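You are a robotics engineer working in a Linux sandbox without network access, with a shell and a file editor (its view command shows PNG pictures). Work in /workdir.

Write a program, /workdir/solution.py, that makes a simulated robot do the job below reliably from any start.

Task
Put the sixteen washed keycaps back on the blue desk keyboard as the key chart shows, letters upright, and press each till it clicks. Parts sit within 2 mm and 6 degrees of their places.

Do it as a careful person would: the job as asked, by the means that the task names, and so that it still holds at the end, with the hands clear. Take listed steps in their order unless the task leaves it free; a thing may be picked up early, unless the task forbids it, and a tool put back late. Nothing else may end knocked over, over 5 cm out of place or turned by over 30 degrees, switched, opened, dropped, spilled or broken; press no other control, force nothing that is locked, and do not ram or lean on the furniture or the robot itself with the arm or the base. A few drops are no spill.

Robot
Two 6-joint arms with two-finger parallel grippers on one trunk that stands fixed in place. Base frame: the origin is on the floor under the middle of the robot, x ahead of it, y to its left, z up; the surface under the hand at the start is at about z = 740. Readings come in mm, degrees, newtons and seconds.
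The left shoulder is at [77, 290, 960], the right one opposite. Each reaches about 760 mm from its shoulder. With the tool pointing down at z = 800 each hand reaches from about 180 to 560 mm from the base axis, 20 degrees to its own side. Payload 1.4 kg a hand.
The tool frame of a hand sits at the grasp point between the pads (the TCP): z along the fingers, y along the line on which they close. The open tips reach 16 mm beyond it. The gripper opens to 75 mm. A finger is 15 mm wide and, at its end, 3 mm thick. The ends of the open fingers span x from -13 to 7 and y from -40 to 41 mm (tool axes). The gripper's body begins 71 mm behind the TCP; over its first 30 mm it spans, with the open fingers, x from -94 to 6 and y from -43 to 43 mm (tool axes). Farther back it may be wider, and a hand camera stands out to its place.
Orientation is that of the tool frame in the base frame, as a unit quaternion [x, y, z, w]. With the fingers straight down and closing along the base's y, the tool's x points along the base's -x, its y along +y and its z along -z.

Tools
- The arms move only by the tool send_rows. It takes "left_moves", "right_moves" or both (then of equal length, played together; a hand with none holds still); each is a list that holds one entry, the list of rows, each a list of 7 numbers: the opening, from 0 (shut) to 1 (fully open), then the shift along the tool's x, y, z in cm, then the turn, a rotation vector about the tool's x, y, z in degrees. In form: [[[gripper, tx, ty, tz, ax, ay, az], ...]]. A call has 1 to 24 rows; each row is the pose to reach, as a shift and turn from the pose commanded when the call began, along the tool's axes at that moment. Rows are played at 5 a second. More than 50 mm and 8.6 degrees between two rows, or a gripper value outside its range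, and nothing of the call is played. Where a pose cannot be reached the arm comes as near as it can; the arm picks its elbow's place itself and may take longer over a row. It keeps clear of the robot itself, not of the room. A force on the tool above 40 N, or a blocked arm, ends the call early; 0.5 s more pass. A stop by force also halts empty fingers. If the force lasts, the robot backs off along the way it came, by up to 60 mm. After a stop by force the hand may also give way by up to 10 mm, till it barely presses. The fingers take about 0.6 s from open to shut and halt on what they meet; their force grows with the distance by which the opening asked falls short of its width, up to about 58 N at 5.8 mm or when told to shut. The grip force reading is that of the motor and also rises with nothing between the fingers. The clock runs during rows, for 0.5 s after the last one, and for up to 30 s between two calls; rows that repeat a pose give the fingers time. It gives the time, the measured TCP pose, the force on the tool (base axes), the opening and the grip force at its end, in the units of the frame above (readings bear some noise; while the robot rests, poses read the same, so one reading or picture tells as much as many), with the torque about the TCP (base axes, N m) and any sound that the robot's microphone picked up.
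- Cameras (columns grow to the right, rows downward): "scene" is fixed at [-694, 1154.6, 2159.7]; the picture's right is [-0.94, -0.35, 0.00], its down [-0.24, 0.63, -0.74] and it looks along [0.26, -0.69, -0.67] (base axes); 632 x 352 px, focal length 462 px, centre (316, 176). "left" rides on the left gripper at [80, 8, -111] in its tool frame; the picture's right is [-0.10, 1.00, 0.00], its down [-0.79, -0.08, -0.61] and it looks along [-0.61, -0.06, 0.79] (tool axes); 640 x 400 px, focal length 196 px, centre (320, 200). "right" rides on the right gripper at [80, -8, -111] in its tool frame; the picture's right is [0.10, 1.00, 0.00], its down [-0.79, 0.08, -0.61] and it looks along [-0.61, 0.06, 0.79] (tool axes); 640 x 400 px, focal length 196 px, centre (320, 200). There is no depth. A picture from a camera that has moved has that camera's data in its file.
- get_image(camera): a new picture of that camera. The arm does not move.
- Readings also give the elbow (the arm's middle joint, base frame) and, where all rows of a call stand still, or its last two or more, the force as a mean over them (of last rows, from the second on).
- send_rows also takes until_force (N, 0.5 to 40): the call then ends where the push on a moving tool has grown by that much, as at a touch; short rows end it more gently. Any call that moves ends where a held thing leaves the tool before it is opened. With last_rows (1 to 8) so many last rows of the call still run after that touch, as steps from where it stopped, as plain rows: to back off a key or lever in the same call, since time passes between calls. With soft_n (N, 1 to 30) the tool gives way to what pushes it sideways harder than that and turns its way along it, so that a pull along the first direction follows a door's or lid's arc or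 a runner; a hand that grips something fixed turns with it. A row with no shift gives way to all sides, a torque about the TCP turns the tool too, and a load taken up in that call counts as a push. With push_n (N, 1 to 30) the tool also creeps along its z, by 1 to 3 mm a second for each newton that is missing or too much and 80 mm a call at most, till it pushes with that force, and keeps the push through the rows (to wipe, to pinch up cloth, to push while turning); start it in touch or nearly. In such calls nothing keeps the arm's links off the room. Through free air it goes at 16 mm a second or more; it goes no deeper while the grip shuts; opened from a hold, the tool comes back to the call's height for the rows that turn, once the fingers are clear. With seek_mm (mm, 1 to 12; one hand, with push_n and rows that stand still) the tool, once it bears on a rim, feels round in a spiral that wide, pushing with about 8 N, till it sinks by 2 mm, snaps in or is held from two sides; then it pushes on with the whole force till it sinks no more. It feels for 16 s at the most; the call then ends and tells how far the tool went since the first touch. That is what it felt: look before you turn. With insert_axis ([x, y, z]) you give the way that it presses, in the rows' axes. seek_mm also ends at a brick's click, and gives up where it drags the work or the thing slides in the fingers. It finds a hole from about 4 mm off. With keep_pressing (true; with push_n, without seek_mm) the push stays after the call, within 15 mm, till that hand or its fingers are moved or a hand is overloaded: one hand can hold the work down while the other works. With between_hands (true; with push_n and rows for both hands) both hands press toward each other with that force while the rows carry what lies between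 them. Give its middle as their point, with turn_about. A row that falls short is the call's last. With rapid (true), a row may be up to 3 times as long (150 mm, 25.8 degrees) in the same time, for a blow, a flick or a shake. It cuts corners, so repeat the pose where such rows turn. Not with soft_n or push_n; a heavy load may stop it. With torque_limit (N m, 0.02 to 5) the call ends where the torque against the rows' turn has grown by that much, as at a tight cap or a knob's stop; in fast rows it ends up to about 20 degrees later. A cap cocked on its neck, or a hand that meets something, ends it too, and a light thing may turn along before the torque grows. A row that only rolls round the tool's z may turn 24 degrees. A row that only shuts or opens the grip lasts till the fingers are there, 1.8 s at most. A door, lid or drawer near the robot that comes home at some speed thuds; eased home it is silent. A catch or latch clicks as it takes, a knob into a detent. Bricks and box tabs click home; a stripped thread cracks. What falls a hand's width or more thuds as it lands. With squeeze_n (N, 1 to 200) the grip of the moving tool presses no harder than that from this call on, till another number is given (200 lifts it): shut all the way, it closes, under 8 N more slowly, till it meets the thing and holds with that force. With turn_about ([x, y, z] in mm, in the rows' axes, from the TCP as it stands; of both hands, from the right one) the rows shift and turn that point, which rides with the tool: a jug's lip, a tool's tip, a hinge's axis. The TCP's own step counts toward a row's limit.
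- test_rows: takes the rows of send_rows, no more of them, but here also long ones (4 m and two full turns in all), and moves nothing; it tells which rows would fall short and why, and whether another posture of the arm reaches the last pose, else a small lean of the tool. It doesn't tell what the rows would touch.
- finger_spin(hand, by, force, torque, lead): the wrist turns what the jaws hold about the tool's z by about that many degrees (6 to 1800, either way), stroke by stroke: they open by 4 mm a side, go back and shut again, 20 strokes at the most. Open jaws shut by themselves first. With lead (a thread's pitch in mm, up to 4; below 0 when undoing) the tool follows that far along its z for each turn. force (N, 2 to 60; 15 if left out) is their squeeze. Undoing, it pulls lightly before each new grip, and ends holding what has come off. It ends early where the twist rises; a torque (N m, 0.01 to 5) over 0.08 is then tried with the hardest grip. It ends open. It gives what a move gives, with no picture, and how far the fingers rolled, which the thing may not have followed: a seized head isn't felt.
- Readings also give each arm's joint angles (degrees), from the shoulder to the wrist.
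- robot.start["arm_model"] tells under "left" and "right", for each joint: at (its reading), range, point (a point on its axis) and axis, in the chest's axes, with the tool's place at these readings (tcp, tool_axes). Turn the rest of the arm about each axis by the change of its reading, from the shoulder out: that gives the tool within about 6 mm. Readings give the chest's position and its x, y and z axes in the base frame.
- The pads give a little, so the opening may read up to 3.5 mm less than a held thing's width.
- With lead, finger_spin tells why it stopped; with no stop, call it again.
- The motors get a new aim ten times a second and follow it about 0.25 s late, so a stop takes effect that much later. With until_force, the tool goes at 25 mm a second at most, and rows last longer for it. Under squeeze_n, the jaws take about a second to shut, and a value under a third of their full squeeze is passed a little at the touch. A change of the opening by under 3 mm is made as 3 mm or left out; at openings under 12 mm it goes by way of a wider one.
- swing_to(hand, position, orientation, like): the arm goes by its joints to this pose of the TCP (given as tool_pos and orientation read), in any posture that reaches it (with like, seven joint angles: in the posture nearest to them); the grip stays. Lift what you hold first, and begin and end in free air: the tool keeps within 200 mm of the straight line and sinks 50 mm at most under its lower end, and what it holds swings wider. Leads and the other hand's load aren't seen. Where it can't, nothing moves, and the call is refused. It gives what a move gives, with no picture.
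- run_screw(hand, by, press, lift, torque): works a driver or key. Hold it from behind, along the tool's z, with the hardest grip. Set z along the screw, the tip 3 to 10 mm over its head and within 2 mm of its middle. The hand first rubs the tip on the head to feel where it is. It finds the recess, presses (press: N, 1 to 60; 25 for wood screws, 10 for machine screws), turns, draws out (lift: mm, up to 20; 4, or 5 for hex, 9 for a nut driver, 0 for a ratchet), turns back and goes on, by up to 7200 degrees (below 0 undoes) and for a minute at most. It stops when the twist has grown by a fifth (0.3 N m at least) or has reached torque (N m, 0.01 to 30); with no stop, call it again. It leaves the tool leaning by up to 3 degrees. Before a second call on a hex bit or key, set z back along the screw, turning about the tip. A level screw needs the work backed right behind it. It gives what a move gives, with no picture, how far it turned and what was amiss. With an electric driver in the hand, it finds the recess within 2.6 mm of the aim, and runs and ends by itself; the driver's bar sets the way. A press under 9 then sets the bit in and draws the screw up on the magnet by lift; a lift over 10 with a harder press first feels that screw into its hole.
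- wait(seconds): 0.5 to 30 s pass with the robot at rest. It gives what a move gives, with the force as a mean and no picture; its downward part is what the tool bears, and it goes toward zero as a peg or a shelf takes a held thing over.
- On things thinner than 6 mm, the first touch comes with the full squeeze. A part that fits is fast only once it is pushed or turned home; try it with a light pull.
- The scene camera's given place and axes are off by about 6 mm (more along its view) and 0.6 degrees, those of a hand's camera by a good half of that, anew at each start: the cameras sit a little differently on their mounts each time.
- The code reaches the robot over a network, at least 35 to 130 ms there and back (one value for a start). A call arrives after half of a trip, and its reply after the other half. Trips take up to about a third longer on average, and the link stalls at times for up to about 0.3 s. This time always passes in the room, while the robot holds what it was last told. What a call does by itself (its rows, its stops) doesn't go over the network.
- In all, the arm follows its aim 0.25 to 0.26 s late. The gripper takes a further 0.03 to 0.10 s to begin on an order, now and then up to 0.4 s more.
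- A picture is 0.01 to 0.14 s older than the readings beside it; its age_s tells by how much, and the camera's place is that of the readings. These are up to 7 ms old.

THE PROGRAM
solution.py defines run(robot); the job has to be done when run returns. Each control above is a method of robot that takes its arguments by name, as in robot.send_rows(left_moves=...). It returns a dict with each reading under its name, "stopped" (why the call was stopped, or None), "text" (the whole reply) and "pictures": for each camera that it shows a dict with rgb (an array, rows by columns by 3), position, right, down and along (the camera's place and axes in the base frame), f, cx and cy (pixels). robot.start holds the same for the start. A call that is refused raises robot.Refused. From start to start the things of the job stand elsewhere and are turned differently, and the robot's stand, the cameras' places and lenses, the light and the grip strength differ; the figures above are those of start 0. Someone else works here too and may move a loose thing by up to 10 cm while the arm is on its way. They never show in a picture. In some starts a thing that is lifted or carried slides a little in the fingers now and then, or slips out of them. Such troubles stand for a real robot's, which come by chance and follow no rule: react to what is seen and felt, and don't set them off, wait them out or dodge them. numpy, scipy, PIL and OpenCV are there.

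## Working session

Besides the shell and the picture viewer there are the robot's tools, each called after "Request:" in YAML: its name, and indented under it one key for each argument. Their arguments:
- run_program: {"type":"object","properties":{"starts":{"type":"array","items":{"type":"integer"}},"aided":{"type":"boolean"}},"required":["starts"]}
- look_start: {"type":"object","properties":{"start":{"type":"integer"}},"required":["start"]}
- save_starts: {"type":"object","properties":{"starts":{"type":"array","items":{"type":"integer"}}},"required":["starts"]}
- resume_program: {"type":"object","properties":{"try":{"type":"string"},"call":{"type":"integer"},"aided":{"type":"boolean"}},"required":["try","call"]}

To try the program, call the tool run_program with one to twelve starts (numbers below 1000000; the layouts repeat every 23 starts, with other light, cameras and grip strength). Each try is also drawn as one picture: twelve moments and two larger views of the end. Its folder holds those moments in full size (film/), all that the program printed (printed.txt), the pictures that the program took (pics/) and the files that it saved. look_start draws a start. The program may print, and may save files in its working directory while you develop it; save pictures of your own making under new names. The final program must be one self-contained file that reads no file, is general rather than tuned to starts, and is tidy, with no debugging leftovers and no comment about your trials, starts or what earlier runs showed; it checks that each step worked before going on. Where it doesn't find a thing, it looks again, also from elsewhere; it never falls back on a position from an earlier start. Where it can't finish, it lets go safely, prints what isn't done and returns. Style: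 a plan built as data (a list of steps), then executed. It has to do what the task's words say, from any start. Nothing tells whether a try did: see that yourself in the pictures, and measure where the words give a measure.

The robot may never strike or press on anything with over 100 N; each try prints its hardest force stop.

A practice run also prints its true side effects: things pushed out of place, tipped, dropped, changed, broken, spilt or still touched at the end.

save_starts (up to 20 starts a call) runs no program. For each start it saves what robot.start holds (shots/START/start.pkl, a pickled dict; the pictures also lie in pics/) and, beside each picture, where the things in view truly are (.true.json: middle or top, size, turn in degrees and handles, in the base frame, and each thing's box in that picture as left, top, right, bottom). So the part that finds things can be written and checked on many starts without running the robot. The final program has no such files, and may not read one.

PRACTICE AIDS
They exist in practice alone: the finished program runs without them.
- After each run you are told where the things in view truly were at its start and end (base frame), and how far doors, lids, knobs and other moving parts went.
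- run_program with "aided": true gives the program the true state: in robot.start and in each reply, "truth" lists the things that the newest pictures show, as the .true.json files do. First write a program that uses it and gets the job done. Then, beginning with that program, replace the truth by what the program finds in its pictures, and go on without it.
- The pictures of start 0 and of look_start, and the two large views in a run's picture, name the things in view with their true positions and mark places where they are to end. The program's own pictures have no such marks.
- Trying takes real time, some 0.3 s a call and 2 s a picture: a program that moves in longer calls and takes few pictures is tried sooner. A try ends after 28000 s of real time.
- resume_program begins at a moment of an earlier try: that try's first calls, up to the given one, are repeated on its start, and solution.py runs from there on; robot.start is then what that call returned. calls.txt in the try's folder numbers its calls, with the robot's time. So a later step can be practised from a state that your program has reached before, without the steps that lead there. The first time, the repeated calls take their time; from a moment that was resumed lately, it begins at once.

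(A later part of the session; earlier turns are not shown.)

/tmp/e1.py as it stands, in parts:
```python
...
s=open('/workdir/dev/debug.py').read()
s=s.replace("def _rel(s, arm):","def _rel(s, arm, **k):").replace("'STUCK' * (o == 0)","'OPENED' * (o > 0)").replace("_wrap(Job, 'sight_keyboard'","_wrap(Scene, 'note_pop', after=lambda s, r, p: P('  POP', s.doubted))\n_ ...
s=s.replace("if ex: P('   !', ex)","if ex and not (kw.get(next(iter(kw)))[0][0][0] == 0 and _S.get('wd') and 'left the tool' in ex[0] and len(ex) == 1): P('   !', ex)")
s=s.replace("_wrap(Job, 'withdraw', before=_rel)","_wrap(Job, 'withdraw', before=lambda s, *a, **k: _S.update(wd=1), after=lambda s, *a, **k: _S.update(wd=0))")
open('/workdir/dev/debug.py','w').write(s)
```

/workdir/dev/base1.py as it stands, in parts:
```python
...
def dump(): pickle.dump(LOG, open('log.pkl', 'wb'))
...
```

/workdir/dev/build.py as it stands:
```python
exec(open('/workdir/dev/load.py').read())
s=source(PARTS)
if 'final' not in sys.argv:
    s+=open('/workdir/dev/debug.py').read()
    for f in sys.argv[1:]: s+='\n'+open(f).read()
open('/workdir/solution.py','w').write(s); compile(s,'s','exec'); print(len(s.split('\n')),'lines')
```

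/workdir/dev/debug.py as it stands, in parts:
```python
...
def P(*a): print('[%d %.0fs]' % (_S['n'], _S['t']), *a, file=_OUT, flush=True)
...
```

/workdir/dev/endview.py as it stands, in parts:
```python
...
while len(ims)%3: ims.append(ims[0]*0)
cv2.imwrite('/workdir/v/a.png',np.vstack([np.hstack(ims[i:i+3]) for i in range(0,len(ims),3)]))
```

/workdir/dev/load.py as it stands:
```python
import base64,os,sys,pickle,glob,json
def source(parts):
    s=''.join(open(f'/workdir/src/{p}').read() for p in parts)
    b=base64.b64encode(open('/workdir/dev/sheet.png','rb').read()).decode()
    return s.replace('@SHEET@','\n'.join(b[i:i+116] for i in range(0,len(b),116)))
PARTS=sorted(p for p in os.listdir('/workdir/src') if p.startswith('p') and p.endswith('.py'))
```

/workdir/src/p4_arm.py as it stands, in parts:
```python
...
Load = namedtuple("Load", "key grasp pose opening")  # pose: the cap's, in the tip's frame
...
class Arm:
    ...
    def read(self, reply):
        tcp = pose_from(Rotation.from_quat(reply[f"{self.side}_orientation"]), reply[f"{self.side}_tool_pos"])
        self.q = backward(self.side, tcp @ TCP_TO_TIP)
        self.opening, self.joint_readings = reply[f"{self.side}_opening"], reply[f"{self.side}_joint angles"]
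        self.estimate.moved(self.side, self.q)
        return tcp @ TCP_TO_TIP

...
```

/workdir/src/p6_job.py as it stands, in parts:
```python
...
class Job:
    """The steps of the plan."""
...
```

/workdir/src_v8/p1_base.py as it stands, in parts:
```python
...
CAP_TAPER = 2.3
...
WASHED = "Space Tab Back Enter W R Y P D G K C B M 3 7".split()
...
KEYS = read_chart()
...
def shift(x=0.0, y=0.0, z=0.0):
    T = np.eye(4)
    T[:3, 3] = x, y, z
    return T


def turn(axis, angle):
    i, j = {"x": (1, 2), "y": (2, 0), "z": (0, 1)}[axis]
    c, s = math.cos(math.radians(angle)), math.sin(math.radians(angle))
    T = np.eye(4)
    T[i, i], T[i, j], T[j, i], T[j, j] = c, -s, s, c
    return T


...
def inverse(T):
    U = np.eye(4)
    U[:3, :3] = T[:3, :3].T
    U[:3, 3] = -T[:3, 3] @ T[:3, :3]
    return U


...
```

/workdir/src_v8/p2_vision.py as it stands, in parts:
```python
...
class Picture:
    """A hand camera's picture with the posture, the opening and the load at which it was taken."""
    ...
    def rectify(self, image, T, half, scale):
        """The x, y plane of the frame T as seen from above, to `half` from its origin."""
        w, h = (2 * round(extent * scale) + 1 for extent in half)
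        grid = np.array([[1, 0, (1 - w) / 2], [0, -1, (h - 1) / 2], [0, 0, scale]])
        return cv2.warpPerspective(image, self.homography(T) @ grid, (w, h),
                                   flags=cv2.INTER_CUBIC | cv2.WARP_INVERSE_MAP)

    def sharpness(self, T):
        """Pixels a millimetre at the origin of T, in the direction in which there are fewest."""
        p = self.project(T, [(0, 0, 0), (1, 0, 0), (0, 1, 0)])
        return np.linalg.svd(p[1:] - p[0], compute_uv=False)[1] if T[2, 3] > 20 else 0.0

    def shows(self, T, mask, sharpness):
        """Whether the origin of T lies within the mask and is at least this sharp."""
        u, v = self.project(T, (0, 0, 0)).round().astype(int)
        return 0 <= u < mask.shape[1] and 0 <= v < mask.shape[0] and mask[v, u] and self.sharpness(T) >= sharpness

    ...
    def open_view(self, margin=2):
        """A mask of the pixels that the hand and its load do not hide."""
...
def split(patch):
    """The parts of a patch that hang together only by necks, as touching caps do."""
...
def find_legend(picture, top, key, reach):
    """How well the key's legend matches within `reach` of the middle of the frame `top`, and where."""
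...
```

Request:
run_program:
  starts: [2314,2316,2339,2329,2324,2341]
  aided: true

```text
start 2314: the program ran to its end; ended at 1493 s after 672 calls; force stops 0; side effects: none; picture: runs/069_start2314/film.png
truly, at the start (base frame, mm): blue desk keyboard middle [423.0, 103.0, 753.0], turned -88.0 degrees; three keycap middle [632.0, -157.0, 745.0], turned 72.0 degrees; seven keycap middle [306.0, 37.0, 745.0], turned -34.0 degrees; back keycap middle [549.0, -71.0, 745.0], turned 87.0 degrees; tab keycap middle [218.0, 6.0, 745.0], turned -109.0 degrees; letter w keycap middle [593.0, 163.0, 745.0], turned -49.0 degrees; letter r keycap middle [480.0, 381.0, 745.0], turned 4.0 degrees; letter y keycap middle [523.0, 333.0, 745.0], turned 34.0 degrees; letter p keycap middle [353.0, -180.0, 745.0], turned 52.0 degrees; letter d keycap middle [572.0, 204.0, 745.0], turned 163.0 degrees; letter g keycap middle [409.0, -189.0, 745.0], turned -151.0 degrees; letter k keycap middle [556.0, -1.0, 745.0], turned -169.0 degrees; enter keycap middle [246.0, 370.0, 745.0], turned -112.0 degrees; letter c keycap middle [427.0, 293.0, 745.0], turned 113.0 degrees; letter b keycap middle [304.0, 149.0, 745.0], turned 65.0 degrees; letter m keycap middle [303.0, 353.0, 745.0], turned 105.0 degrees
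truly, at the end (base frame, mm): blue desk keyboard middle [423.0, 103.0, 753.0], turned -88.0 degrees; three keycap middle [459.0, 180.0, 761.0], turned -90.0 degrees; seven keycap middle [461.0, 104.0, 761.0], turned -88.0 degrees; back keycap middle [465.0, -20.0, 761.0], turned -89.0 degrees; tab keycap middle [439.0, 232.0, 761.0], turned -88.0 degrees; letter w keycap middle [440.0, 189.0, 761.0], turned -87.0 degrees; letter r keycap middle [441.0, 151.0, 761.0], turned -88.0 degrees; letter y keycap middle [442.0, 113.0, 761.0], turned -88.0 degrees; letter p keycap middle [444.0, 37.0, 761.0], turned -88.0 degrees; letter d keycap middle [421.0, 165.0, 761.0], turned -88.0 degrees; letter g keycap middle [422.0, 127.0, 761.0], turned -88.0 degrees; letter k keycap middle [424.0, 69.0, 761.0], turned -89.0 degrees; enter keycap middle [426.0, -19.0, 761.0], turned -88.0 degrees; letter c keycap middle [403.0, 155.0, 761.0], turned -89.0 degrees; letter b keycap middle [404.0, 117.0, 761.0], turned -89.0 degrees; letter m keycap middle [405.0, 78.0, 761.0], turned -88.0 degrees
16 of 16 caps have clicked home.

start 2316: the program ran to its end; ended at 2886 s after 1228 calls; force stops 0; side effects: none; picture: runs/069_start2316/film.png
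truly, at the start (base frame, mm): blue desk keyboard middle [522.0, -115.0, 753.0], turned -89.0 degrees; three keycap middle [415.0, -284.0, 745.0], turned -28.0 degrees; seven keycap middle [676.0, -12.0, 745.0], turned -49.0 degrees; back keycap middle [429.0, 21.0, 745.0], turned -31.0 degrees; tab keycap middle [391.0, -131.0, 745.0], turned -160.0 degrees; letter w keycap middle [632.0, -43.0, 745.0], turned -122.0 degrees; letter r keycap middle [670.0, -63.0, 745.0], turned -88.0 degrees; letter y keycap middle [272.0, -31.0, 745.0], turned -54.0 degrees; letter p keycap middle [454.0, -405.0, 745.0], turned -20.0 degrees; letter d keycap middle [419.0, -58.0, 745.0], turned -140.0 degrees; letter g keycap middle [294.0, -292.0, 745.0], turned 13.0 degrees; enter keycap middle [544.0, 194.0, 745.0], turned -6.0 degrees; letter c keycap middle [295.0, 37.0, 745.0], turned 68.0 degrees; letter m keycap middle [454.0, 122.0, 745.0], turned 85.0 degrees; space bar middle [649.0, -202.0, 745.0], turned 121.0 degrees; green lithium cell middle [508.0, 260.0, 754.0], turned 0.0 degrees
truly, at the end (base frame, mm): blue desk keyboard middle [521.0, -115.0, 753.0], turned -89.0 degrees; three keycap middle [559.0, -39.0, 761.0], turned -89.0 degrees; seven keycap middle [559.0, -115.0, 761.0], turned -90.0 degrees; back keycap middle [560.0, -239.0, 761.0], turned -89.0 degrees; tab keycap middle [539.0, 13.0, 761.0], turned -90.0 degrees; letter w keycap middle [539.0, -30.0, 761.0], turned -89.0 degrees; letter r keycap middle [540.0, -68.0, 761.0], turned -88.0 degrees; letter y keycap middle [540.0, -106.0, 761.0], turned -90.0 degrees; letter p keycap middle [541.0, -182.0, 761.0], turned -90.0 degrees; letter d keycap middle [521.0, -54.0, 761.0], turned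 -89.0 degrees; letter g keycap middle [521.0, -92.0, 761.0], turned -90.0 degrees; letter k keycap middle [521.0, -149.0, 761.0], turned -90.0 degrees; enter keycap middle [522.0, -237.0, 761.0], turned -90.0 degrees; letter c keycap middle [502.0, -63.0, 761.0], turned -90.0 degrees; letter b keycap middle [502.0, -101.0, 761.0], turned -90.0 degrees; letter m keycap middle [502.0, -139.0, 761.0], turned -90.0 degrees
16 of 16 caps have clicked home.

start 2339: the program ran to its end; ended at 2847 s after 1279 calls; force stops 0; side effects: none; picture: runs/069_start2339/film.png
truly, at the start (base frame, mm): blue desk keyboard middle [522.0, -115.0, 753.0], turned -89.0 degrees; three keycap middle [415.0, -284.0, 745.0], turned -28.0 degrees; seven keycap middle [676.0, -12.0, 745.0], turned -49.0 degrees; back keycap middle [429.0, 20.0, 745.0], turned -31.0 degrees; tab keycap middle [391.0, -131.0, 745.0], turned -160.0 degrees; letter w keycap middle [632.0, -44.0, 745.0], turned -122.0 degrees; letter r keycap middle [670.0, -63.0, 745.0], turned -88.0 degrees; letter y keycap middle [272.0, -31.0, 745.0], turned -54.0 degrees; letter p keycap middle [454.0, -405.0, 745.0], turned -20.0 degrees; letter d keycap middle [419.0, -58.0, 745.0], turned -140.0 degrees; letter g keycap middle [294.0, -292.0, 745.0], turned 13.0 degrees; letter k keycap middle [618.0, -301.0, 745.0], turned -28.0 degrees; enter keycap middle [545.0, 194.0, 745.0], turned -6.0 degrees; letter c keycap middle [295.0, 37.0, 745.0], turned 67.0 degrees; letter b keycap middle [651.0, -340.0, 745.0], turned 64.0 degrees; letter m keycap middle [454.0, 122.0, 745.0], turned 85.0 degrees
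truly, at the end (base frame, mm): blue desk keyboard middle [521.0, -115.0, 753.0], turned -89.0 degrees; three keycap middle [558.0, -39.0, 761.0], turned -84.0 degrees; seven keycap middle [559.0, -115.0, 761.0], turned -90.0 degrees; tab keycap middle [539.0, 13.0, 761.0], turned -89.0 degrees; letter w keycap middle [539.0, -29.0, 761.0], turned -89.0 degrees; letter r keycap middle [540.0, -68.0, 761.0], turned -89.0 degrees; letter y keycap middle [540.0, -106.0, 761.0], turned -90.0 degrees; letter d keycap middle [520.0, -53.0, 761.0], turned -90.0 degrees; letter g keycap middle [521.0, -92.0, 761.0], turned -90.0 degrees; letter k keycap middle [522.0, -149.0, 761.0], turned -90.0 degrees; enter keycap middle [523.0, -237.0, 761.0], turned -89.0 degrees; letter c keycap middle [501.0, -63.0, 761.0], turned -90.0 degrees; letter b keycap middle [502.0, -101.0, 761.0], turned -90.0 degrees; letter m keycap middle [502.0, -139.0, 761.0], turned -89.0 degrees; space bar middle [483.0, -104.0, 761.0], turned 91.0 degrees; green lithium cell middle [508.0, 360.0, 754.0], turned 180.0 degrees
16 of 16 caps have clicked home.

start 2329: the program ran to its end; ended at 1704 s after 769 calls; force stops 0; side effects: none; picture: runs/069_start2329/film.png
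truly, at the start (base frame, mm): blue desk keyboard middle [464.0, 42.0, 753.0], turned -94.0 degrees; three keycap middle [441.0, -322.0, 745.0], turned 115.0 degrees; seven keycap middle [227.0, 196.0, 745.0], turned -39.0 degrees; back keycap middle [560.0, -324.0, 745.0], turned 107.0 degrees; tab keycap middle [556.0, -93.0, 745.0], turned -78.0 degrees; letter w keycap middle [565.0, -200.0, 745.0], turned -147.0 degrees; letter r keycap middle [667.0, 158.0, 745.0], turned -78.0 degrees; letter y keycap middle [629.0, 324.0, 745.0], turned 159.0 degrees; letter p keycap middle [565.0, -145.0, 745.0], turned 76.0 degrees; letter d keycap middle [256.0, 79.0, 745.0], turned 100.0 degrees; letter g keycap middle [457.0, -182.0, 745.0], turned 17.0 degrees; letter k keycap middle [503.0, -326.0, 745.0], turned 58.0 degrees; enter keycap middle [356.0, 67.0, 745.0], turned 114.0 degrees; letter c keycap middle [589.0, 170.0, 745.0], turned 52.0 degrees; letter b keycap middle [340.0, -18.0, 745.0], turned -49.0 degrees; letter m keycap middle [564.0, 101.0, 745.0], turned 144.0 degrees
truly, at the end (base frame, mm): blue desk keyboard middle [463.0, 43.0, 753.0], turned -94.0 degrees; three keycap middle [506.0, 116.0, 761.0], turned -94.0 degrees; seven keycap middle [501.0, 40.0, 761.0], turned -94.0 degrees; back keycap middle [494.0, -83.0, 761.0], turned -93.0 degrees; tab keycap middle [490.0, 170.0, 761.0], turned -94.0 degrees; letter w keycap middle [488.0, 127.0, 761.0], turned -93.0 degrees; letter r keycap middle [485.0, 89.0, 761.0], turned -94.0 degrees; letter y keycap middle [483.0, 51.0, 761.0], turned -94.0 degrees; letter p keycap middle [478.0, -25.0, 761.0], turned -93.0 degrees; letter d keycap middle [467.0, 104.0, 761.0], turned -94.0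 degrees; letter g keycap middle [465.0, 66.0, 761.0], turned -93.0 degrees; letter k keycap middle [461.0, 9.0, 761.0], turned -93.0 degrees; enter keycap middle [456.0, -79.0, 761.0], turned -94.0 degrees; letter c keycap middle [448.0, 96.0, 761.0], turned -94.0 degrees; letter b keycap middle [445.0, 58.0, 761.0], turned -94.0 degrees; letter m keycap middle [443.0, 20.0, 761.0], turned -94.0 degrees
16 of 16 caps have clicked home.

start 2324: the program ran to its end; ended at 1866 s after 831 calls; force stops 0; side effects: none; picture: runs/069_start2324/film.png
truly, at the start (base frame, mm): blue desk keyboard middle [470.0, -50.0, 753.0], turned -89.0 degrees; three keycap middle [319.0, -376.0, 745.0], turned -123.0 degrees; seven keycap middle [543.0, 170.0, 745.0], turned -4.0 degrees; back keycap middle [597.0, -107.0, 745.0], turned 137.0 degrees; tab keycap middle [351.0, -233.0, 745.0], turned -17.0 degrees; letter w keycap middle [378.0, -22.0, 745.0], turned 153.0 degrees; letter r keycap middle [211.0, 93.0, 745.0], turned -128.0 degrees; letter y keycap middle [323.0, 38.0, 745.0], turned -76.0 degrees; letter p keycap middle [365.0, -102.0, 745.0], turned 26.0 degrees; letter d keycap middle [556.0, 111.0, 745.0], turned 106.0 degrees; letter g keycap middle [559.0, -199.0, 745.0], turned -47.0 degrees; letter k keycap middle [347.0, -335.0, 745.0], turned -53.0 degrees; enter keycap middle [569.0, 20.0, 745.0], turned 175.0 degrees; letter c keycap middle [600.0, 69.0, 745.0], turned -90.0 degrees; letter b keycap middle [310.0, -29.0, 745.0], turned -83.0 degrees; letter m keycap middle [507.0, 247.0, 745.0], turned 117.0 degrees
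truly, at the end (base frame, mm): blue desk keyboard middle [469.0, -51.0, 753.0], turned -89.0 degrees; three keycap middle [506.0, 26.0, 761.0], turned -90.0 degrees; seven keycap middle [507.0, -50.0, 761.0], turned -89.0 degrees; back keycap middle [508.0, -174.0, 761.0], turned -90.0 degrees; tab keycap middle [487.0, 78.0, 761.0], turned -89.0 degrees; letter w keycap middle [487.0, 35.0, 761.0], turned -87.0 degrees; letter r keycap middle [488.0, -3.0, 761.0], turned -90.0 degrees; letter y keycap middle [488.0, -41.0, 761.0], turned -90.0 degrees; letter p keycap middle [489.0, -117.0, 761.0], turned -89.0 degrees; letter d keycap middle [468.0, 11.0, 761.0], turned -88.0 degrees; letter g keycap middle [469.0, -27.0, 761.0], turned -90.0 degrees; letter k keycap middle [469.0, -84.0, 761.0], turned -89.0 degrees; enter keycap middle [470.0, -172.0, 761.0], turned -89.0 degrees; letter c keycap middle [449.0, 2.0, 761.0], turned -89.0 degrees; letter b keycap middle [450.0, -37.0, 761.0], turned -89.0 degrees; letter m keycap middle [450.0, -75.0, 761.0], turned -89.0 degrees
16 of 16 caps have clicked home.

start 2341: the program ran to its end; ended at 1406 s after 635 calls; force stops 0; side effects: none; picture: runs/069_start2341/film.png
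truly, at the start (base frame, mm): blue desk keyboard middle [388.0, 78.0, 753.0], turned -90.0 degrees; three keycap middle [409.0, -196.0, 745.0], turned 127.0 degrees; seven keycap middle [555.0, -83.0, 745.0], turned 175.0 degrees; back keycap middle [613.0, 53.0, 745.0], turned 85.0 degrees; tab keycap middle [251.0, -273.0, 745.0], turned -72.0 degrees; letter w keycap middle [482.0, -4.0, 745.0], turned -165.0 degrees; letter r keycap middle [406.0, 321.0, 745.0], turned 129.0 degrees; letter y keycap middle [535.0, -34.0, 745.0], turned -94.0 degrees; letter p keycap middle [300.0, -175.0, 745.0], turned -129.0 degrees; letter d keycap middle [596.0, 267.0, 745.0], turned 19.0 degrees; letter g keycap middle [428.0, -288.0, 745.0], turned -155.0 degrees; letter k keycap middle [279.0, 167.0, 745.0], turned -114.0 degrees; enter keycap middle [230.0, 153.0, 745.0], turned -4.0 degrees; letter c keycap middle [619.0, 172.0, 745.0], turned -132.0 degrees; letter b keycap middle [259.0, -3.0, 745.0], turned -113.0 degrees; letter m keycap middle [280.0, 279.0, 745.0], turned -158.0 degrees
truly, at the end (base frame, mm): blue desk keyboard middle [387.0, 78.0, 753.0], turned -90.0 degrees; three keycap middle [425.0, 154.0, 761.0], turned -90.0 degrees; seven keycap middle [425.0, 78.0, 761.0], turned -90.0 degrees; back keycap middle [426.0, -46.0, 761.0], turned -90.0 degrees; tab keycap middle [406.0, 206.0, 761.0], turned -90.0 degrees; letter w keycap middle [406.0, 163.0, 761.0], turned -90.0 degrees; letter r keycap middle [406.0, 125.0, 761.0], turned -90.0 degrees; letter y keycap middle [406.0, 87.0, 761.0], turned -90.0 degrees; letter p keycap middle [406.0, 11.0, 761.0], turned -90.0 degrees; letter d keycap middle [387.0, 140.0, 761.0], turned -89.0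 degrees; letter g keycap middle [387.0, 102.0, 761.0], turned -90.0 degrees; letter k keycap middle [387.0, 44.0, 761.0], turned -90.0 degrees; enter keycap middle [387.0, -44.0, 761.0], turned -90.0 degrees; letter c keycap middle [368.0, 130.0, 761.0], turned -91.0 degrees; letter b keycap middle [368.0, 92.0, 761.0], turned -90.0 degrees; letter m keycap middle [368.0, 54.0, 761.0], turned -90.0 degrees
16 of 16 caps have clicked home.
```

```bash
cd /workdir && cp -r src src_v9 && python3 dev/sum.py 069_start2316 069_start2339 069_start2329 069_start2324 | cut -c1-260; f=runs/069_start2339/out.txt; a=$(grep -n "OK 3" $f | cut -d: -f1); sed -n "$((a-34)),$((a+2))p" $f | grep -v "see 3" | cut -c1-150
```

```text
===== 069_start2316 [1228 2886s] done real 2004 missing []
W@433: l43(GRIP@508) v1 l43(gone) v5 r43s-28>put r33>ins OK
Space@728:>drag>drag>drag v4 r43>put r12>ins OK
R@830:>drag v2 r43>ins OK
7@894:>drag v1 l47>put r27(gone) v1 r27>ins(SLIP@974)>litter>reach v30(the fingers have missed it@1095) v1 l47t180>put v1 r12t102>put v1 l47t102>put v1 r-20>ins OK
inspect@1206: v4
inspect@1227: | plain 12
===== 069_start2339 [1279 2847s] done real 1912 missing []
Y@126: r-12>ins>sight(KBD@145)>put v1 r20>ins OK
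D@208: r27>ins(SLIP@227)>reach>ins v1 OK
C@291: r20>ins(SLIP@310) v1
W@453: l43(gone) v1 r43s-28>put r33>ins(SLIP@516)>litter>reach>put v32 r-27>ins OK
B@781: r43s14>put r-12>ins OK
Space@848:>drag>drag>drag>drag v4 r-27>ins(SLIP@937)>litter>reach>put v33(TAKEN@1057)>put(TAKEN@1059)>put v1 r12>ins OK
R@1095:>drag v1 r38>ins OK
7@1152:>drag>drag>drag v3 r43>put r27>ins OK
inspect@1261: v5
inspect@1278: | plain 9
===== 069_start2329 [769 1704s] done real 1156 missing []
Back@85: r20(mv) r12>ins OK
7@676: l-12>put(SLIP@690) v1 r47t102>put v1 l-12>ins OK
inspect@751: v4
inspect@768: | plain 14
===== 069_start2324 [831 1866s] done real 1317 missing []
W@79: l20>ins(SLIP@112)>reach>ins v1 OK
B@252: r12(GRIP@265) v1
Space@293:>drag v1 r12>ins OK
B@627: l-12>put(TAKEN@643)>put(TAKEN@645)>put(TAKEN@647)>put r12>ins OK
M@680: l12>put r12>ins(SLIP@727)>reach>ins v1 OK
inspect@810: v4
inspect@830: | plain 12
[811 1784s]   insert
[814 1791s]     load [0.08 0.  ] 14.3
[814 1791s]     see keyboard 24 True tip change [ 0.19 -1.02 -0.54] 0.25 deg
[817 1801s]     settle True [ 0.14 -0.69 -0.45] droop [-1.73 -1.11 -2.56]
[818 1801s]     load [0.02 0.  ] 14.3
[818 1801s]     see keyboard 20 True tip change [0.61 0.26 0.12] 0.15 deg
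[820 1808s]     settle True [-0.64  0.11 -2.36] droop [-1.3  -0.85 -1.29]
[821 1812s]     push (0, 0, -6) off [ 0.28 -1.21 -0.41] F [-3.8, -1.4, 6.6] open 14.3 False
[822 1815s]    ! ['heard: snap']
[822 1815s]     push (0, 0, -12) off [-1.31 -0.84 -1.82] F [-6.4, -1.2, 11.7] open 14.3 True
[823 1819s]   OK B
[824 1820s]     release 14.3 -> 14.5 
[825 1822s]   X release Trouble stopped in row 4 (right hand): the held thing left the tool; the commanded pose is now the measured one
[826 1823s] == seat 3 12
[826 1823s]   move 4.1 insert right p33 s0 w18 stem
[826 1823s]   pick 3 right p33 s0 w18 [ 424. -271.  740.] -26 tilt 0
[831 1837s]     settle True [-0.2   1.24  0.96] droop [-1.37 -0.42 -0.95]
[833 1841s]     settle True [ 0.39  0.68 -0.32] droop [-1.23 -0.18 -1.06]
[836 1844s]     shut 14.5
[836 1844s]     feel h 6.93 est 6.34
[836 1844s]     grip 14.5 [ 0.05 -0.74  0.07  0.19 -0.29 -0.  ]
[837 1846s]   insert
[838 1847s]     anchor True
[840 1850s]     load [0. 0.] 13.9
[840 1850s]     see keyboard 47 True tip change [ 0.86  0.68 -0.27] 0.16 deg
[841 1854s]     settle True [-0.85 -0.1  -0.77] droop [-0.24 -0.03 -1.72]
[842 1854s]     load [0. 0.] 13.9
[842 1854s]     see keyboard 38 True tip change [-0.3  -0.18  0.24] 0.17 deg
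[843 1858s]     settle True [ 0.27 -0.74  1.31] droop [-0.16 -0.24 -1.34]
[844 1861s]    ! ['heard: snap']
[844 1861s]     push (0, 0, -6) off [-0.85 -0.58  0.62] F [-4.9, -3.5, 6.7] open 13.9 True
[845 1865s]   OK 3
[846 1867s]     release 13.2 -> 13.6 
[847 1868s]   X release Trouble stopped in row 5 (right hand): the held thing left the tool; the commanded pose is now the measured one
```

```bash
cd /workdir && cat > /tmp/g5.py <<'E'
import glob,re,pickle,sys,numpy as np
rows=[]
for d in sorted(sum((glob.glob(f'/workdir/runs/{r}_start*') for r in sys.argv[1:]),[])):
    try: L=open(d+'/out.txt').read().split('\n'); G=pickle.load(open(d+'/log.pkl','rb'))
    except Exception: continue
    fin={}
    for e in G:
        if e['k']=='look' and 'keyboard' in e['truth']:
            for n,t in e['truth'].items():
                if n in e['seated']: fin[n]=((t['yaw']-e['truth']['keyboard']['yaw']+90)%180-90)
    cur={}
    for i,l in enumerate(L):
        if m:=re.search(r' (?:pick \S+|reach) (left|right) p(-?\d+) s\S+ w(\d+)',l): cur=dict(p=int(m[2]),w=int(m[3]),anch=0,re='reach' in l,F=0)
        elif m:=re.search(r' grip ([\d.]+) ',l): cur['g']=cur['l']=float(m[1])
        elif 'anchor' in l and 'g' in cur: cur['anch']=1
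        elif m:=re.search(r' load \[.*\] ([\d.]+)',l): cur['l']=float(m[1])
        elif m:=re.search(r' push \(0, 0, -(\d+)\) off .* open ([\d.]+)',l): cur['F']=int(m[1]); cur['o']=float(m[2])
        elif m:=re.search(r' OK (\S+)',l):
            r=re.search(r'release ([\d.]+)',L[i+1]); cur['r']=float(r[1]) if r else None
            if m[1] in fin: rows.append((d.split('/')[-1],m[1],fin[m[1]],dict(cur)))
            cur={}
y=np.abs([r[2] for r in rows]); print(len(rows),np.bincount(np.rint(y).astype(int)))
for r in rows:
    c=r[3]
    if abs(r[2])>=3 or c.get('anch') or (c.get('g') and c.get('r') and abs(c['g']-c['r'])>0.7): print(r[0][:3],r[0][9:],r[1],r[2],' '.join(f'{k}{v}' for k,v in c.items()))
E
python3 /tmp/g5.py 060 061 062 063 066 069 | tail -45
```

```text
288 [181  96   9   0   1   1]
063 27 W 0.0 p-12 w18 anch0 reFalse F12 g14.0 l14.0 o13.1 r13.1
063 39 P 0.0 p20 w18 anch1 reFalse F12 g14.1 l14.1 o13.9 r14.1
063 39 G 0.0 p-12 w18 anch1 reFalse F6 g14.5 l14.3 o14.3 r14.3
063 39 C 0.0 p20 w18 anch1 reFalse F12 g14.3 l14.3 o14.3 r14.3
063 42 Back 0.0 p20 w18 anch0 reFalse F12 g14.1 l14.1 o13.2 r13.2
063 42 K -1.0 p20 w18 anch0 reFalse F6 g14.1 l14.1 o13.6 r13.2
063 42 C 0.0 p-12 w18 anch0 reFalse F12 g14.1 l14.1 o13.6 r13.2
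063 50 Tab -1.0 p-20 w18 anch0 reFalse F12 g14.4 l13.5 o13.2 r13.2
063 62 Y 0.0 p-12 w18 anch1 reFalse F6 g14.1 l14.1 o13.5 r13.1
063 62 D 1.0 p27 w18 anch1 reFalse F6 g14.4 l14.4 o14.2 r14.2
063 62 G 0.0 p-12 w18 anch1 reFalse F6 g14.6 l14.4 o14.2 r14.2
063 62 3 1.0 p33 w18 anch1 reFalse F6 g14.1 l14.1 o14.1 r13.9
063 73 Y -1.0 p12 w18 anch0 reFalse F12 g14.7 l14.1 o13.5 r13.2
063 96 W 0.0 p-12 w18 anch0 reFalse F12 g14.0 l14.0 o13.2 r13.2
063 96 Tab 0.0 p-20 w18 anch0 reFalse F12 g14.8 l14.2 o14.0 r14.0
066 2306 D 0.0 p-12 w18 anch0 reFalse F12 g14.2 l13.9 o13.7 r13.3
066 2316 D 0.0 p27 w18 anch1 reFalse F12 g14.0 l14.0 o14.0 r14.0
066 2316 G -1.0 p-12 w18 anch1 reFalse F12 g14.0 l14.0 o14.0 r14.0
066 2316 3 -4.0 p33 w18 anch0 reFalse F12 g14.0 l13.7 o12.9 r0.0
066 2317 7 0.0 p27 w18 anch0 reFalse F12 g14.0 l14.0 o13.0 r13.0
069 2314 M 0.0 p12 w18 anch0 reFalse F27 g14.2 l14.2 o15.4 r15.4
069 2316 Y -1.0 p-12 w18 anch1 reFalse F12 g14.0 l14.0 o14.0 r14.0
069 2316 G -1.0 p-12 w18 anch1 reFalse F12 g14.0 l14.0 o13.7 r13.7
069 2324 Space -1.0 p12 w18 anch0 reFalse F12 g14.2 l14.2 o13.2 r13.2
069 2324 C 0.0 p33 w18 anch1 reFalse F12 g14.5 l14.5 o14.5 r14.5
069 2329 G 1.0 p27 w18 anch0 reFalse F12 g14.0 l14.0 o13.7 r13.2
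069 2339 3 5.0 p33 w18 anch1 reFalse F6 g14.5 l13.9 o13.9 r13.2
069 2341 W 0.0 p20 w18 anch0 reFalse F6 g14.1 l13.9 o13.0 r13.0
```

```bash
cd /workdir && cat > dev/x12.py <<'E'
MAXCALLS = 900
_TW = dict(zip(WASHED, [0, 6, -6, 6, 7, -7, 9, -9, 11, -11, 14, -14, 8, -8, 9, -12]))
_ph = Job.push_home
def _ph2(s, arm, key, held):
    d = _TW.pop(key.name, 0)
    if arm.load and d:
        arm.load = arm.load._replace(pose=arm.load.pose @ turn('z', -d)); held = arm.load.pose
    P('TWIST', key.name, d)
    return _ph(s, arm, key, held)
Job.push_home = _ph2
E
python3 dev/build.py dev/x12.py
```

```text
2246 lines
```

Request:
run_program:
  starts: [7,12]
  aided: true

```text
start 7: the program ran to its end; ended at 2054 s after 901 calls; force stops 0; side effects: none; picture: runs/070_start7/film.png
truly, at the start (base frame, mm): blue desk keyboard middle [416.0, 27.0, 753.0], turned -91.0 degrees; three keycap middle [273.0, -252.0, 745.0], turned -71.0 degrees; seven keycap middle [507.0, 49.0, 745.0], turned -119.0 degrees; back keycap middle [392.0, -319.0, 745.0], turned -92.0 degrees; tab keycap middle [264.0, -182.0, 745.0], turned 124.0 degrees; letter w keycap middle [581.0, -112.0, 745.0], turned -38.0 degrees; letter r keycap middle [544.0, 252.0, 745.0], turned 160.0 degrees; letter y keycap middle [495.0, 240.0, 745.0], turned 114.0 degrees; letter p keycap middle [308.0, -158.0, 745.0], turned -175.0 degrees; letter d keycap middle [595.0, 236.0, 745.0], turned -61.0 degrees; letter g keycap middle [268.0, 67.0, 745.0], turned -105.0 degrees; letter k keycap middle [460.0, -152.0, 745.0], turned 137.0 degrees; enter keycap middle [417.0, 294.0, 745.0], turned 106.0 degrees; letter c keycap middle [519.0, 141.0, 745.0], turned 124.0 degrees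; letter b keycap middle [415.0, -183.0, 745.0], turned -3.0 degrees; letter m keycap middle [329.0, 316.0, 745.0], turned -64.0 degrees
truly, at the end (base frame, mm): blue desk keyboard middle [416.0, 28.0, 753.0], turned -91.0 degrees; three keycap middle [273.0, -252.0, 745.0], turned -71.0 degrees; seven keycap middle [454.0, 27.0, 761.0], turned -102.0 degrees; back keycap middle [451.0, -97.0, 761.0], turned -95.0 degrees; tab keycap middle [438.0, 156.0, 761.0], turned -90.0 degrees; letter w keycap middle [581.0, -112.0, 745.0], turned -38.0 degrees; letter r keycap middle [436.0, 75.0, 761.0], turned -97.0 degrees; letter y keycap middle [435.0, 37.0, 761.0], turned -91.0 degrees; letter p keycap middle [434.0, -39.0, 761.0], turned -91.0 degrees; letter d keycap middle [417.0, 89.0, 761.0], turned -81.0 degrees; letter g keycap middle [416.0, 51.0, 761.0], turned -92.0 degrees; letter k keycap middle [415.0, -6.0, 761.0], turned -90.0 degrees; enter keycap middle [413.0, -94.0, 761.0], turned -88.0 degrees; letter c keycap middle [398.0, 80.0, 761.0], turned -91.0 degrees; letter b keycap middle [397.0, 42.0, 761.0], turned -83.0 degrees; letter m keycap middle [396.0, 4.0, 761.0], turned -91.0 degrees
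CRASH

start 12: the program ran to its end; ended at 2126 s after 901 calls; force stops 0; side effects: keys b is still touched; picture: runs/070_start12/film.png
truly, at the start (base frame, mm): blue desk keyboard middle [422.0, -50.0, 753.0], turned -90.0 degrees; three keycap middle [306.0, -244.0, 745.0], turned -151.0 degrees; seven keycap middle [263.0, 127.0, 745.0], turned 122.0 degrees; back keycap middle [559.0, -205.0, 745.0], turned -68.0 degrees; tab keycap middle [389.0, -249.0, 745.0], turned -69.0 degrees; letter w keycap middle [341.0, -346.0, 745.0], turned -136.0 degrees; letter r keycap middle [272.0, 176.0, 745.0], turned -128.0 degrees; letter y keycap middle [305.0, 122.0, 745.0], turned 162.0 degrees; letter p keycap middle [270.0, -78.0, 745.0], turned 166.0 degrees; letter d keycap middle [480.0, 227.0, 745.0], turned 145.0 degrees; letter g keycap middle [432.0, -257.0, 745.0], turned 55.0 degrees; letter k keycap middle [476.0, -263.0, 745.0], turned 146.0 degrees; enter keycap middle [517.0, -77.0, 745.0], turned 168.0 degrees; letter c keycap middle [314.0, -50.0, 745.0], turned 133.0 degrees; letter b keycap middle [245.0, -30.0, 745.0], turned -3.0 degrees; letter m keycap middle [611.0, 128.0, 745.0], turned -29.0 degrees
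truly, at the end (base frame, mm): blue desk keyboard middle [422.0, -50.0, 753.0], turned -90.0 degrees; seven keycap middle [263.0, 127.0, 745.0], turned 122.0 degrees; back keycap middle [460.0, -174.0, 761.0], turned -94.0 degrees; tab keycap middle [441.0, 78.0, 761.0], turned -85.0 degrees; letter w keycap middle [441.0, 35.0, 761.0], turned -89.0 degrees; letter r keycap middle [441.0, -3.0, 761.0], turned -92.0 degrees; letter y keycap middle [441.0, -41.0, 761.0], turned -90.0 degrees; letter p keycap middle [441.0, -117.0, 761.0], turned -90.0 degrees; letter d keycap middle [422.0, 12.0, 761.0], turned -81.0 degrees; letter g keycap middle [422.0, -27.0, 761.0], turned -91.0 degrees; letter k keycap middle [422.0, -84.0, 761.0], turned -89.0 degrees; enter keycap middle [422.0, -172.0, 761.0], turned -87.0 degrees; letter c keycap middle [403.0, 2.0, 761.0], turned -91.0 degrees; letter b keycap middle [402.0, -36.0, 762.0], turned -83.0 degrees; letter m keycap middle [611.0, 128.0, 745.0], turned -29.0 degrees; space bar middle [562.0, 17.0, 745.0], turned 36.0 degrees
CRASH
```

```bash
cd /workdir && R=$(ls -d runs/07*_start7 | tail -1 | cut -c6-8); for s in 7 12; do python3 - <<E
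import re,pickle
d='runs/${R}_start$s'
G=pickle.load(open(d+'/log.pkl','rb')); fin={}
for e in G:
    if e['k']=='look' and 'keyboard' in e['truth']:
        for n,t in e['truth'].items():
            if n in e['seated']: fin[n]=((t['yaw']-e['truth']['keyboard']['yaw']+90)%180-90)
out=[]
for l in open(d+'/out.txt'):
    if m:=re.search(r'TWIST (\S+) (\S+)',l): out.append(f'| {m[1]} {m[2]}:')
    elif m:=re.search(r' push \(0, 0, -(\d+)\).* True',l): out.append('F'+m[1])
    elif m:=re.search(r' OK (\S+)',l): out.append('-> %s'%fin.get(m[1]))
    elif 'does not click' in l or 'POP' in l: out.append(l.split()[-1])
print(' '.join(out))
E
done
```

```text
| Tab 6: | Tab 0: | Tab 0: F12 -> 1.0 | Back -6: F12 -> -4.0 | Enter 6: F12 -> 3.0 | R -7: F12 -> -6.0 | Y 9: click | Y 0: F12 -> 0.0 | P -9: click | P 0: F6 -> 0.0 | D 11: F12 -> 10.0 | G -11: click | G 0: F12 -> -1.0 | K 14: click | K 0: F12 -> 1.0 | C -14: click | C 0: F12 -> 0.0 | B 8: F6 -> 8.0 | M -8: click | M 0: F12 -> 0.0 | 7 -12: F12 -> -11.0
| Tab 6: F12 -> 5.0 | Back -6: F12 -> -4.0 | Enter 6: F17 -> 3.0 | W 7: click | W 0: F6 -> 1.0 | R -7: click | R 0: F12 -> -1.0 | Y 9: click | Y 0: F12 -> 0.0 | P -9: click | P 0: F12 -> 0.0 | D 11: F12 -> None 'R'} | G -11: click | G 0: F6 -> -1.0 | K 14: click | K 0: F12 -> 1.0 | C -14: click | C 0: F12 -> -1.0 | B 8:
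```

```bash
cd /workdir && cat dev/lk.py dev/load.py | head -30; cat > dev/tw1.py <<'E'
import sys,pickle,json,glob,multiprocessing
exec(open('/workdir/dev/load.py').read())
exec(source(PARTS))
cv2.setNumThreads(0)
def pics(d):
    G=pickle.load(open(f'/workdir/runs/{d}/log.pkl','rb')); fs=sorted((f for f in glob.glob(f'/workdir/runs/{d}/pics/*.png') if 'scene' not in f),key=lambda f:int(f.split('/')[-1].split('_')[0]))
    looks=[e for e in G if e['k']=='look']; fs=fs[-len(looks):]; sees={e['n']:e for e in G if e['k']=='see' and e['name']=='keyboard' and e['ok']}
    for e,f in zip(looks,fs):
        if e['n'] in sees and e['seated'] and 'keyboard' in e['truth']:
            j=json.load(open(f[:-4]+'.json')); j['rgb']=cv2.imread(f)[...,::-1]
            load=e['load'] and Load(KEYS[e['load'][0]],None,e['load'][1],0)
            p=Picture(j,e['side'],e['q'],e['opening'],e['mount'],load); s=sees[e['n']]
            yield e,p,inverse(s['tip']@e['mount'])@s['pose']
def est1(p,top,key):
    turns=np.arange(-12,13,4); sc=[find_legend(p,top@turn('z',a),key,2)[0] for a in turns]
    if min(sc)<=0: return np.nan,0
    a,b,_=np.polyfit(turns,sc,2); return -b/(2*min(a,-1e-6)),max(sc)
EST=[est1]
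if len(sys.argv)>1 and sys.argv[1].endswith('.py'): exec(open(sys.argv.pop(1)).read())
def one(d):
    out=[]
    for e,p,T in pics(d):
        vis=p.open_view(10)
        for n in e['seated']:
            key=KEYS[n]; top=T@shift(key.x,key.y)
            if n=='Space' or n not in e['truth'] or not p.shows(top,vis,0.75): continue
            true=(e['truth'][n]['yaw']-e['truth']['keyboard']['yaw']+90)%180-90
            out.append((d,n,e['n'],p.sharpness(top),true,e['load'] is None and e['opening']>70,*sum((f(p,top,key) for f in EST),())))
    return out
R=sum(multiprocessing.get_context('fork').Pool(4).map(one,sys.argv[1:]),[])
pickle.dump(R,open('/tmp/tw.pkl','wb'))
A=np.array([r[3:] for r in R],float); print(len(A))
for k in range(len(EST)):
    err=A[:,3+2*k]-A[:,1]; sc=A[:,4+2*k]
    for lo,hi in((.75,.9),(.9,1.1),(1.1,1.3),(1.3,3)):
        m=(A[:,0]>=lo)&(A[:,0]<hi)&np.isfinite(err)&(sc>0.72); print(k,lo,m.sum(),'med %.2f p90 %.2f p99 %.2f'%tuple(np.percentile(np.abs(err[m]),(50,90,99))))
    print('  bias',' '.join('%s:%.1f'%(n,np.nanmedian(err[[r[1]==n for r in R]])) for n in WASHED[1:]))
    m=(np.abs(A[:,1])>=5)&(A[:,0]>0.9)&(sc>0.72); print('  twisted',m.sum(),'gain %.2f'%np.nanmedian(A[m,3+2*k]/A[m,1]),'p90 err %.2f'%np.nanpercentile(np.abs(err[m]),90))
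E
time python3 dev/tw1.py 070_start7 070_start12 069_start2339 069_start2314 069_start2341 066_start2316 066_start2317 063_start42
```

```text
import glob,pickle,json,cv2
_C={}
def looks(run):
    if run not in _C:
        L=[e for e in pickle.load(open(f'/workdir/runs/{run}/log.pkl','rb')) if e['k']=='look']
        fs=sorted((f for f in glob.glob(f'/workdir/runs/{run}/pics/*_*.png') if int(f.split('/')[-1].split('_')[0])>0),key=lambda f:int(f.split('/')[-1].split('_')[0]))
        for e,f in zip(L,fs): e['f']=f; assert e['side'] in f
        _C[run]=L
    return _C[run]
def look_at(a):
    r,n=a.split(':'); return [e for e in looks(r) if e['n']<=int(n)][-1]
def pic(e):
    j=json.load(open(e['f'][:-4]+'.json')); j['rgb']=cv2.imread(e['f'])[:,:,::-1]
    return Picture(j,e['side'],e['q'],e['opening'],e['mount'],e['load'] and Load(KEYS[e['load'][0]],None,e['load'][1],e['opening']))
import base64,os,sys,pickle,glob,json
def source(parts):
    s=''.join(open(f'/workdir/src/{p}').read() for p in parts)
    b=base64.b64encode(open('/workdir/dev/sheet.png','rb').read()).decode()
    return s.replace('@SHEET@','\n'.join(b[i:i+116] for i in range(0,len(b),116)))
PARTS=sorted(p for p in os.listdir('/workdir/src') if p.startswith('p') and p.endswith('.py'))
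1891
0 0.75 354 med 0.49 p90 1.53 p99 2.71
0 0.9 426 med 0.46 p90 1.42 p99 2.86
0 1.1 351 med 0.46 p90 1.73 p99 3.18
0 1.3 677 med 0.50 p90 1.81 p99 4.05
  bias Tab:0.2 Back:0.1 Enter:-0.1 W:0.1 R:-0.5 Y:-0.1 P:-0.4 D:-0.2 G:2.1 K:0.2 C:1.2 B:-0.8 M:0.3 3:0.0 7:-0.5
  twisted 68 gain 1.18 p90 err 1.64
real	0m15.468s
user	0m26.727s
sys	0m0.568s
```

```bash
cd /workdir && cat > /tmp/e2.py <<'E'
def est1b(p,top,key):
    turns=np.arange(-15,16,3); sc=np.array([find_legend(p,top@turn('z',a),key,2)[0] for a in turns])
    i=int(np.clip(sc.argmax(),2,len(turns)-3)); a,b,_=np.polyfit(turns[i-2:i+3],sc[i-2:i+3],2)
    return (-b/(2*min(a,-1e-6)) if sc[i-2:i+3].min()>0 else np.nan),sc.max()
def est2(p,top,key):
    score,off=find_legend(p,top,key,2)
    hx,hy=key.half-CAP_TAPER,9-CAP_TAPER
    def sharp(a):
        v=np.log(np.maximum(p.rectify(p.grey,top@shift(*off)@turn('z',a),(hx+1.7,hy+1.7),3),0)+8)
        gy,gx=np.gradient(v); k=10
        rows=gy[:,k:-k].mean(1); cols=gx[k:-k].mean(0)
        return (rows[:k]**2).sum()+(rows[-k:]**2).sum()+(cols[:k]**2).sum()+(cols[-k:]**2).sum()
    turns=np.arange(-15,16,3); sc=np.array([sharp(a) for a in turns])
    i=int(np.clip(sc.argmax(),2,len(turns)-3)); a,b,_=np.polyfit(turns[i-2:i+3],sc[i-2:i+3],2)
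    return -b/(2*min(a,-1e-9)),score
EST=[est1b,est2]
E
python3 dev/tw1.py /tmp/e2.py 070_start7 070_start12 069_start2339 069_start2314 069_start2341 066_start2316 066_start2317 063_start42
```

```text
1891
0 0.75 354 med 0.54 p90 1.66 p99 2.93
0 0.9 426 med 0.51 p90 1.63 p99 3.33
0 1.1 351 med 0.52 p90 1.88 p99 3.36
0 1.3 678 med 0.46 p90 1.84 p99 4.11
  bias Tab:0.2 Back:-0.0 Enter:-0.2 W:0.3 R:-0.4 Y:0.1 P:-0.5 D:-0.7 G:2.1 K:0.4 C:1.4 B:-0.9 M:0.2 3:0.1 7:-0.4
  twisted 69 gain 1.08 p90 err 1.24
1 0.75 354 med 0.91 p90 2.53 p99 6.68
1 0.9 426 med 0.74 p90 2.07 p99 13.58
1 1.1 351 med 0.68 p90 2.03 p99 18.54
1 1.3 676 med 0.61 p90 2.26 p99 34439582.38
  bias Tab:0.0 Back:0.1 Enter:0.1 W:0.2 R:0.2 Y:0.0 P:-0.0 D:0.1 G:0.4 K:0.4 C:0.5 B:0.0 M:0.2 3:0.1 7:-0.3
  twisted 67 gain 0.97 p90 err 5.03
```

```bash
cd /workdir && cp dev/sheet.png dev/sheet_v1.png && cat > dev/tw2.py <<'E'
import sys
src=open('/workdir/dev/tw1.py').read(); exec(src[:src.index('def est1')])
NAMES='G C B D'.split()
def one(d):
    out=[]
    for e,p,T in pics(d):
        vis=p.open_view(10)
        for n in set(NAMES)&e['seated']:
            key=KEYS[n]; top=T@shift(key.x,key.y)
            if n not in e['truth'] or not p.shows(top,vis,1.3): continue
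            true=(e['truth'][n]['yaw']-e['truth']['keyboard']['yaw']+90)%180-90
            sc,off=find_legend(p,top,key,2)
            if abs(true)>1 or sc<0.85: continue
            v=p.rectify(p.grey,top@shift(*off)@turn('z',true),(5.5,5.5),12)
            hi,lo=np.percentile(v,85),np.percentile(v,3); out.append((n,(hi-v)/(hi-lo)))
    return out
R=sum(multiprocessing.get_context('fork').Pool(4).map(one,sys.argv[1:]),[])
sheet=cv2.imread('/workdir/dev/sheet_v1.png',0); old=sheet.copy(); ims=[]
for n in NAMES:
    m=np.mean([v for k,v in R if k==n],0).astype(np.float32); key=KEYS[n]
    cx,cy=(sheet.shape[1]-1)/2+key.x*3,(sheet.shape[0]-1)/2-key.y*3
    u0,v0=round(cx)-15,round(cy)-15
    vv,uu=np.mgrid[v0:v0+31,u0:u0+31]
    s=map_coordinates(m,[66+(vv-cy)*4,66+(uu-cx)*4],order=1)
    cnt=(old[v0:v0+31,u0:u0+31]>0).sum(); th=np.sort(s.ravel())[-cnt]
    sheet[v0:v0+31,u0:u0+31]=(s>=th)*255
    print(n,sum(k==n for k,v in R),cnt,th,((s>=th)!=(old[v0:v0+31,u0:u0+31]>0)).sum())
    ims.append(np.vstack([cv2.resize(a,(124,124),interpolation=0) for a in (old[v0:v0+31,u0:u0+31],sheet[v0:v0+31,u0:u0+31],(s.clip(0,1)*255).astype(np.uint8))]))
cv2.imwrite('/workdir/v/a.png',np.hstack(ims)); cv2.imwrite('/workdir/dev/sheet.png',sheet,[cv2.IMWRITE_PNG_BILEVEL,1,cv2.IMWRITE_PNG_COMPRESSION,9])
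E
python3 dev/tw2.py $(ls runs | grep -E "^06[369]_"); ls -l dev/sheet*.png; sed -i 's/^EST=.*/EST=[est1b]/' /tmp/e2.py; python3 dev/tw1.py /tmp/e2.py 070_start7 070_start12 069_start2339 069_start2314 069_start2341 066_start2316 066_start2317 063_start42
```

```text
G 128 226 0.53857344 18
C 138 178 0.5928148 10
B 139 254 0.5907162 22
D 156 228 0.56785566 20
-rw-r--r-- 1 agent agent 3038 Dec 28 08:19 dev/sheet.png
-rw-r--r-- 1 agent agent 3047 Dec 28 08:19 dev/sheet_v1.png
1891
0 0.75 354 med 0.47 p90 1.48 p99 2.96
0 0.9 426 med 0.46 p90 1.29 p99 2.76
0 1.1 351 med 0.42 p90 1.23 p99 2.67
0 1.3 678 med 0.41 p90 1.24 p99 3.84
  bias Tab:0.2 Back:-0.0 Enter:-0.2 W:0.3 R:-0.4 Y:0.1 P:-0.5 D:-0.3 G:0.0 K:0.4 C:1.8 B:-0.7 M:0.2 3:0.1 7:-0.4
  twisted 69 gain 1.08 p90 err 1.02
```

```bash
cd /workdir && sed -i "s/top@shift(\*off)@turn('z',true),(5.5,5.5),12)/top@shift(*off)@turn('z',true-{'C':1.7,'B':-0.6}.get(n,0)),(5.5,5.5),12)/" dev/tw2.py && python3 dev/tw2.py $(ls runs | grep -E "^06[369]_") >/dev/null; python3 dev/tw1.py /tmp/e2.py 070_start7 070_start12 069_start2339 069_start2314 069_start2341 066_start2316 066_start2317 063_start42; python3 - <<'E'
import pickle,numpy as np,collections
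R=pickle.load(open('/tmp/tw.pkl','rb')); D=collections.defaultdict(list)
for r in R:
    if r[7]>0.72 and np.isfinite(r[6]): D[r[0],r[1]].append(r)
print([ (r[0][4:],r[1],r[2],round(r[3],1),r[4],round(r[6],1),round(r[7],2)) for r in R if r[7]>0.72 and abs(r[6]-r[4])>3.2][:14])
e=[np.median([r[6]-r[4] for r in v]) for v in D.values()]; print(len(e),np.percentile(np.abs(e),(50,90,100)), 'views',np.percentile([len(v) for v in D.values()],(0,10,50)))
print('twisted scores at nominal:',[(r[1],r[4],round(r[7],2)) for r in R if abs(r[4])>=8][::8])
E
```

```text
1891
0 0.75 354 med 0.48 p90 1.30 p99 2.52
0 0.9 426 med 0.48 p90 1.36 p99 2.26
0 1.1 351 med 0.45 p90 1.25 p99 2.22
0 1.3 678 med 0.42 p90 1.27 p99 3.79
  bias Tab:0.2 Back:-0.0 Enter:-0.2 W:0.3 R:-0.4 Y:0.1 P:-0.5 D:-0.7 G:-0.1 K:0.4 C:-0.3 B:1.3 M:0.2 3:0.1 7:-0.4
  twisted 69 gain 1.10 p90 err 1.19
[('start7', 'D', 783, np.float64(1.9), 10.0, np.float64(1.4), np.float64(0.88)), ('start7', 'P', 823, np.float64(1.8), 0.0, np.float64(3.5), np.float64(0.93)), ('start7', 'D', 855, np.float64(2.9), 10.0, np.float64(26.2), np.float64(0.73)), ('start7', 'D', 864, np.float64(3.3), 10.0, np.float64(13.6), np.float64(0.75)), ('start12', 'P', 625, np.float64(1.6), 0.0, np.float64(3.8), np.float64(0.93)), ('start12', 'K', 803, np.float64(1.9), 1.0, np.float64(-2.2), np.float64(0.74)), ('start2339', 'G', 341, np.float64(1.5), 0.0, np.float64(4.9), np.float64(0.93)), ('start2314', '3', 671, np.float64(1.5), -2.0, np.float64(-5.2), np.float64(0.77)), ('start2341', 'P', 377, np.float64(1.5), 0.0, np.float64(-3.9), np.float64(0.88)), ('start2341', 'C', 634, np.float64(1.3), -1.0, np.float64(-4.8), np.float64(0.95)), ('start2316', 'W', 963, np.float64(1.3), 0.0, np.float64(3.5), np.float64(0.86)), ('start2316', 'G', 992, np.float64(3.1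), -1.0, np.float64(4.4), np.float64(0.94)), ('start2317', 'C', 640, np.float64(2.0), 0.0, np.float64(-1959.6), np.float64(0.74)), ('start2317', 'C', 645, np.float64(2.6), 0.0, np.float64(-459.4), np.float64(0.85))]
112 [0.30759148 0.82115003 2.13428908] views [ 1.   3.1 12. ]
twisted scores at nominal: [('D', 10.0, np.float64(0.97)), ('D', 10.0, np.float64(0.41)), ('D', 10.0, np.float64(0.97)), ('D', 10.0, np.float64(0.7))]
```

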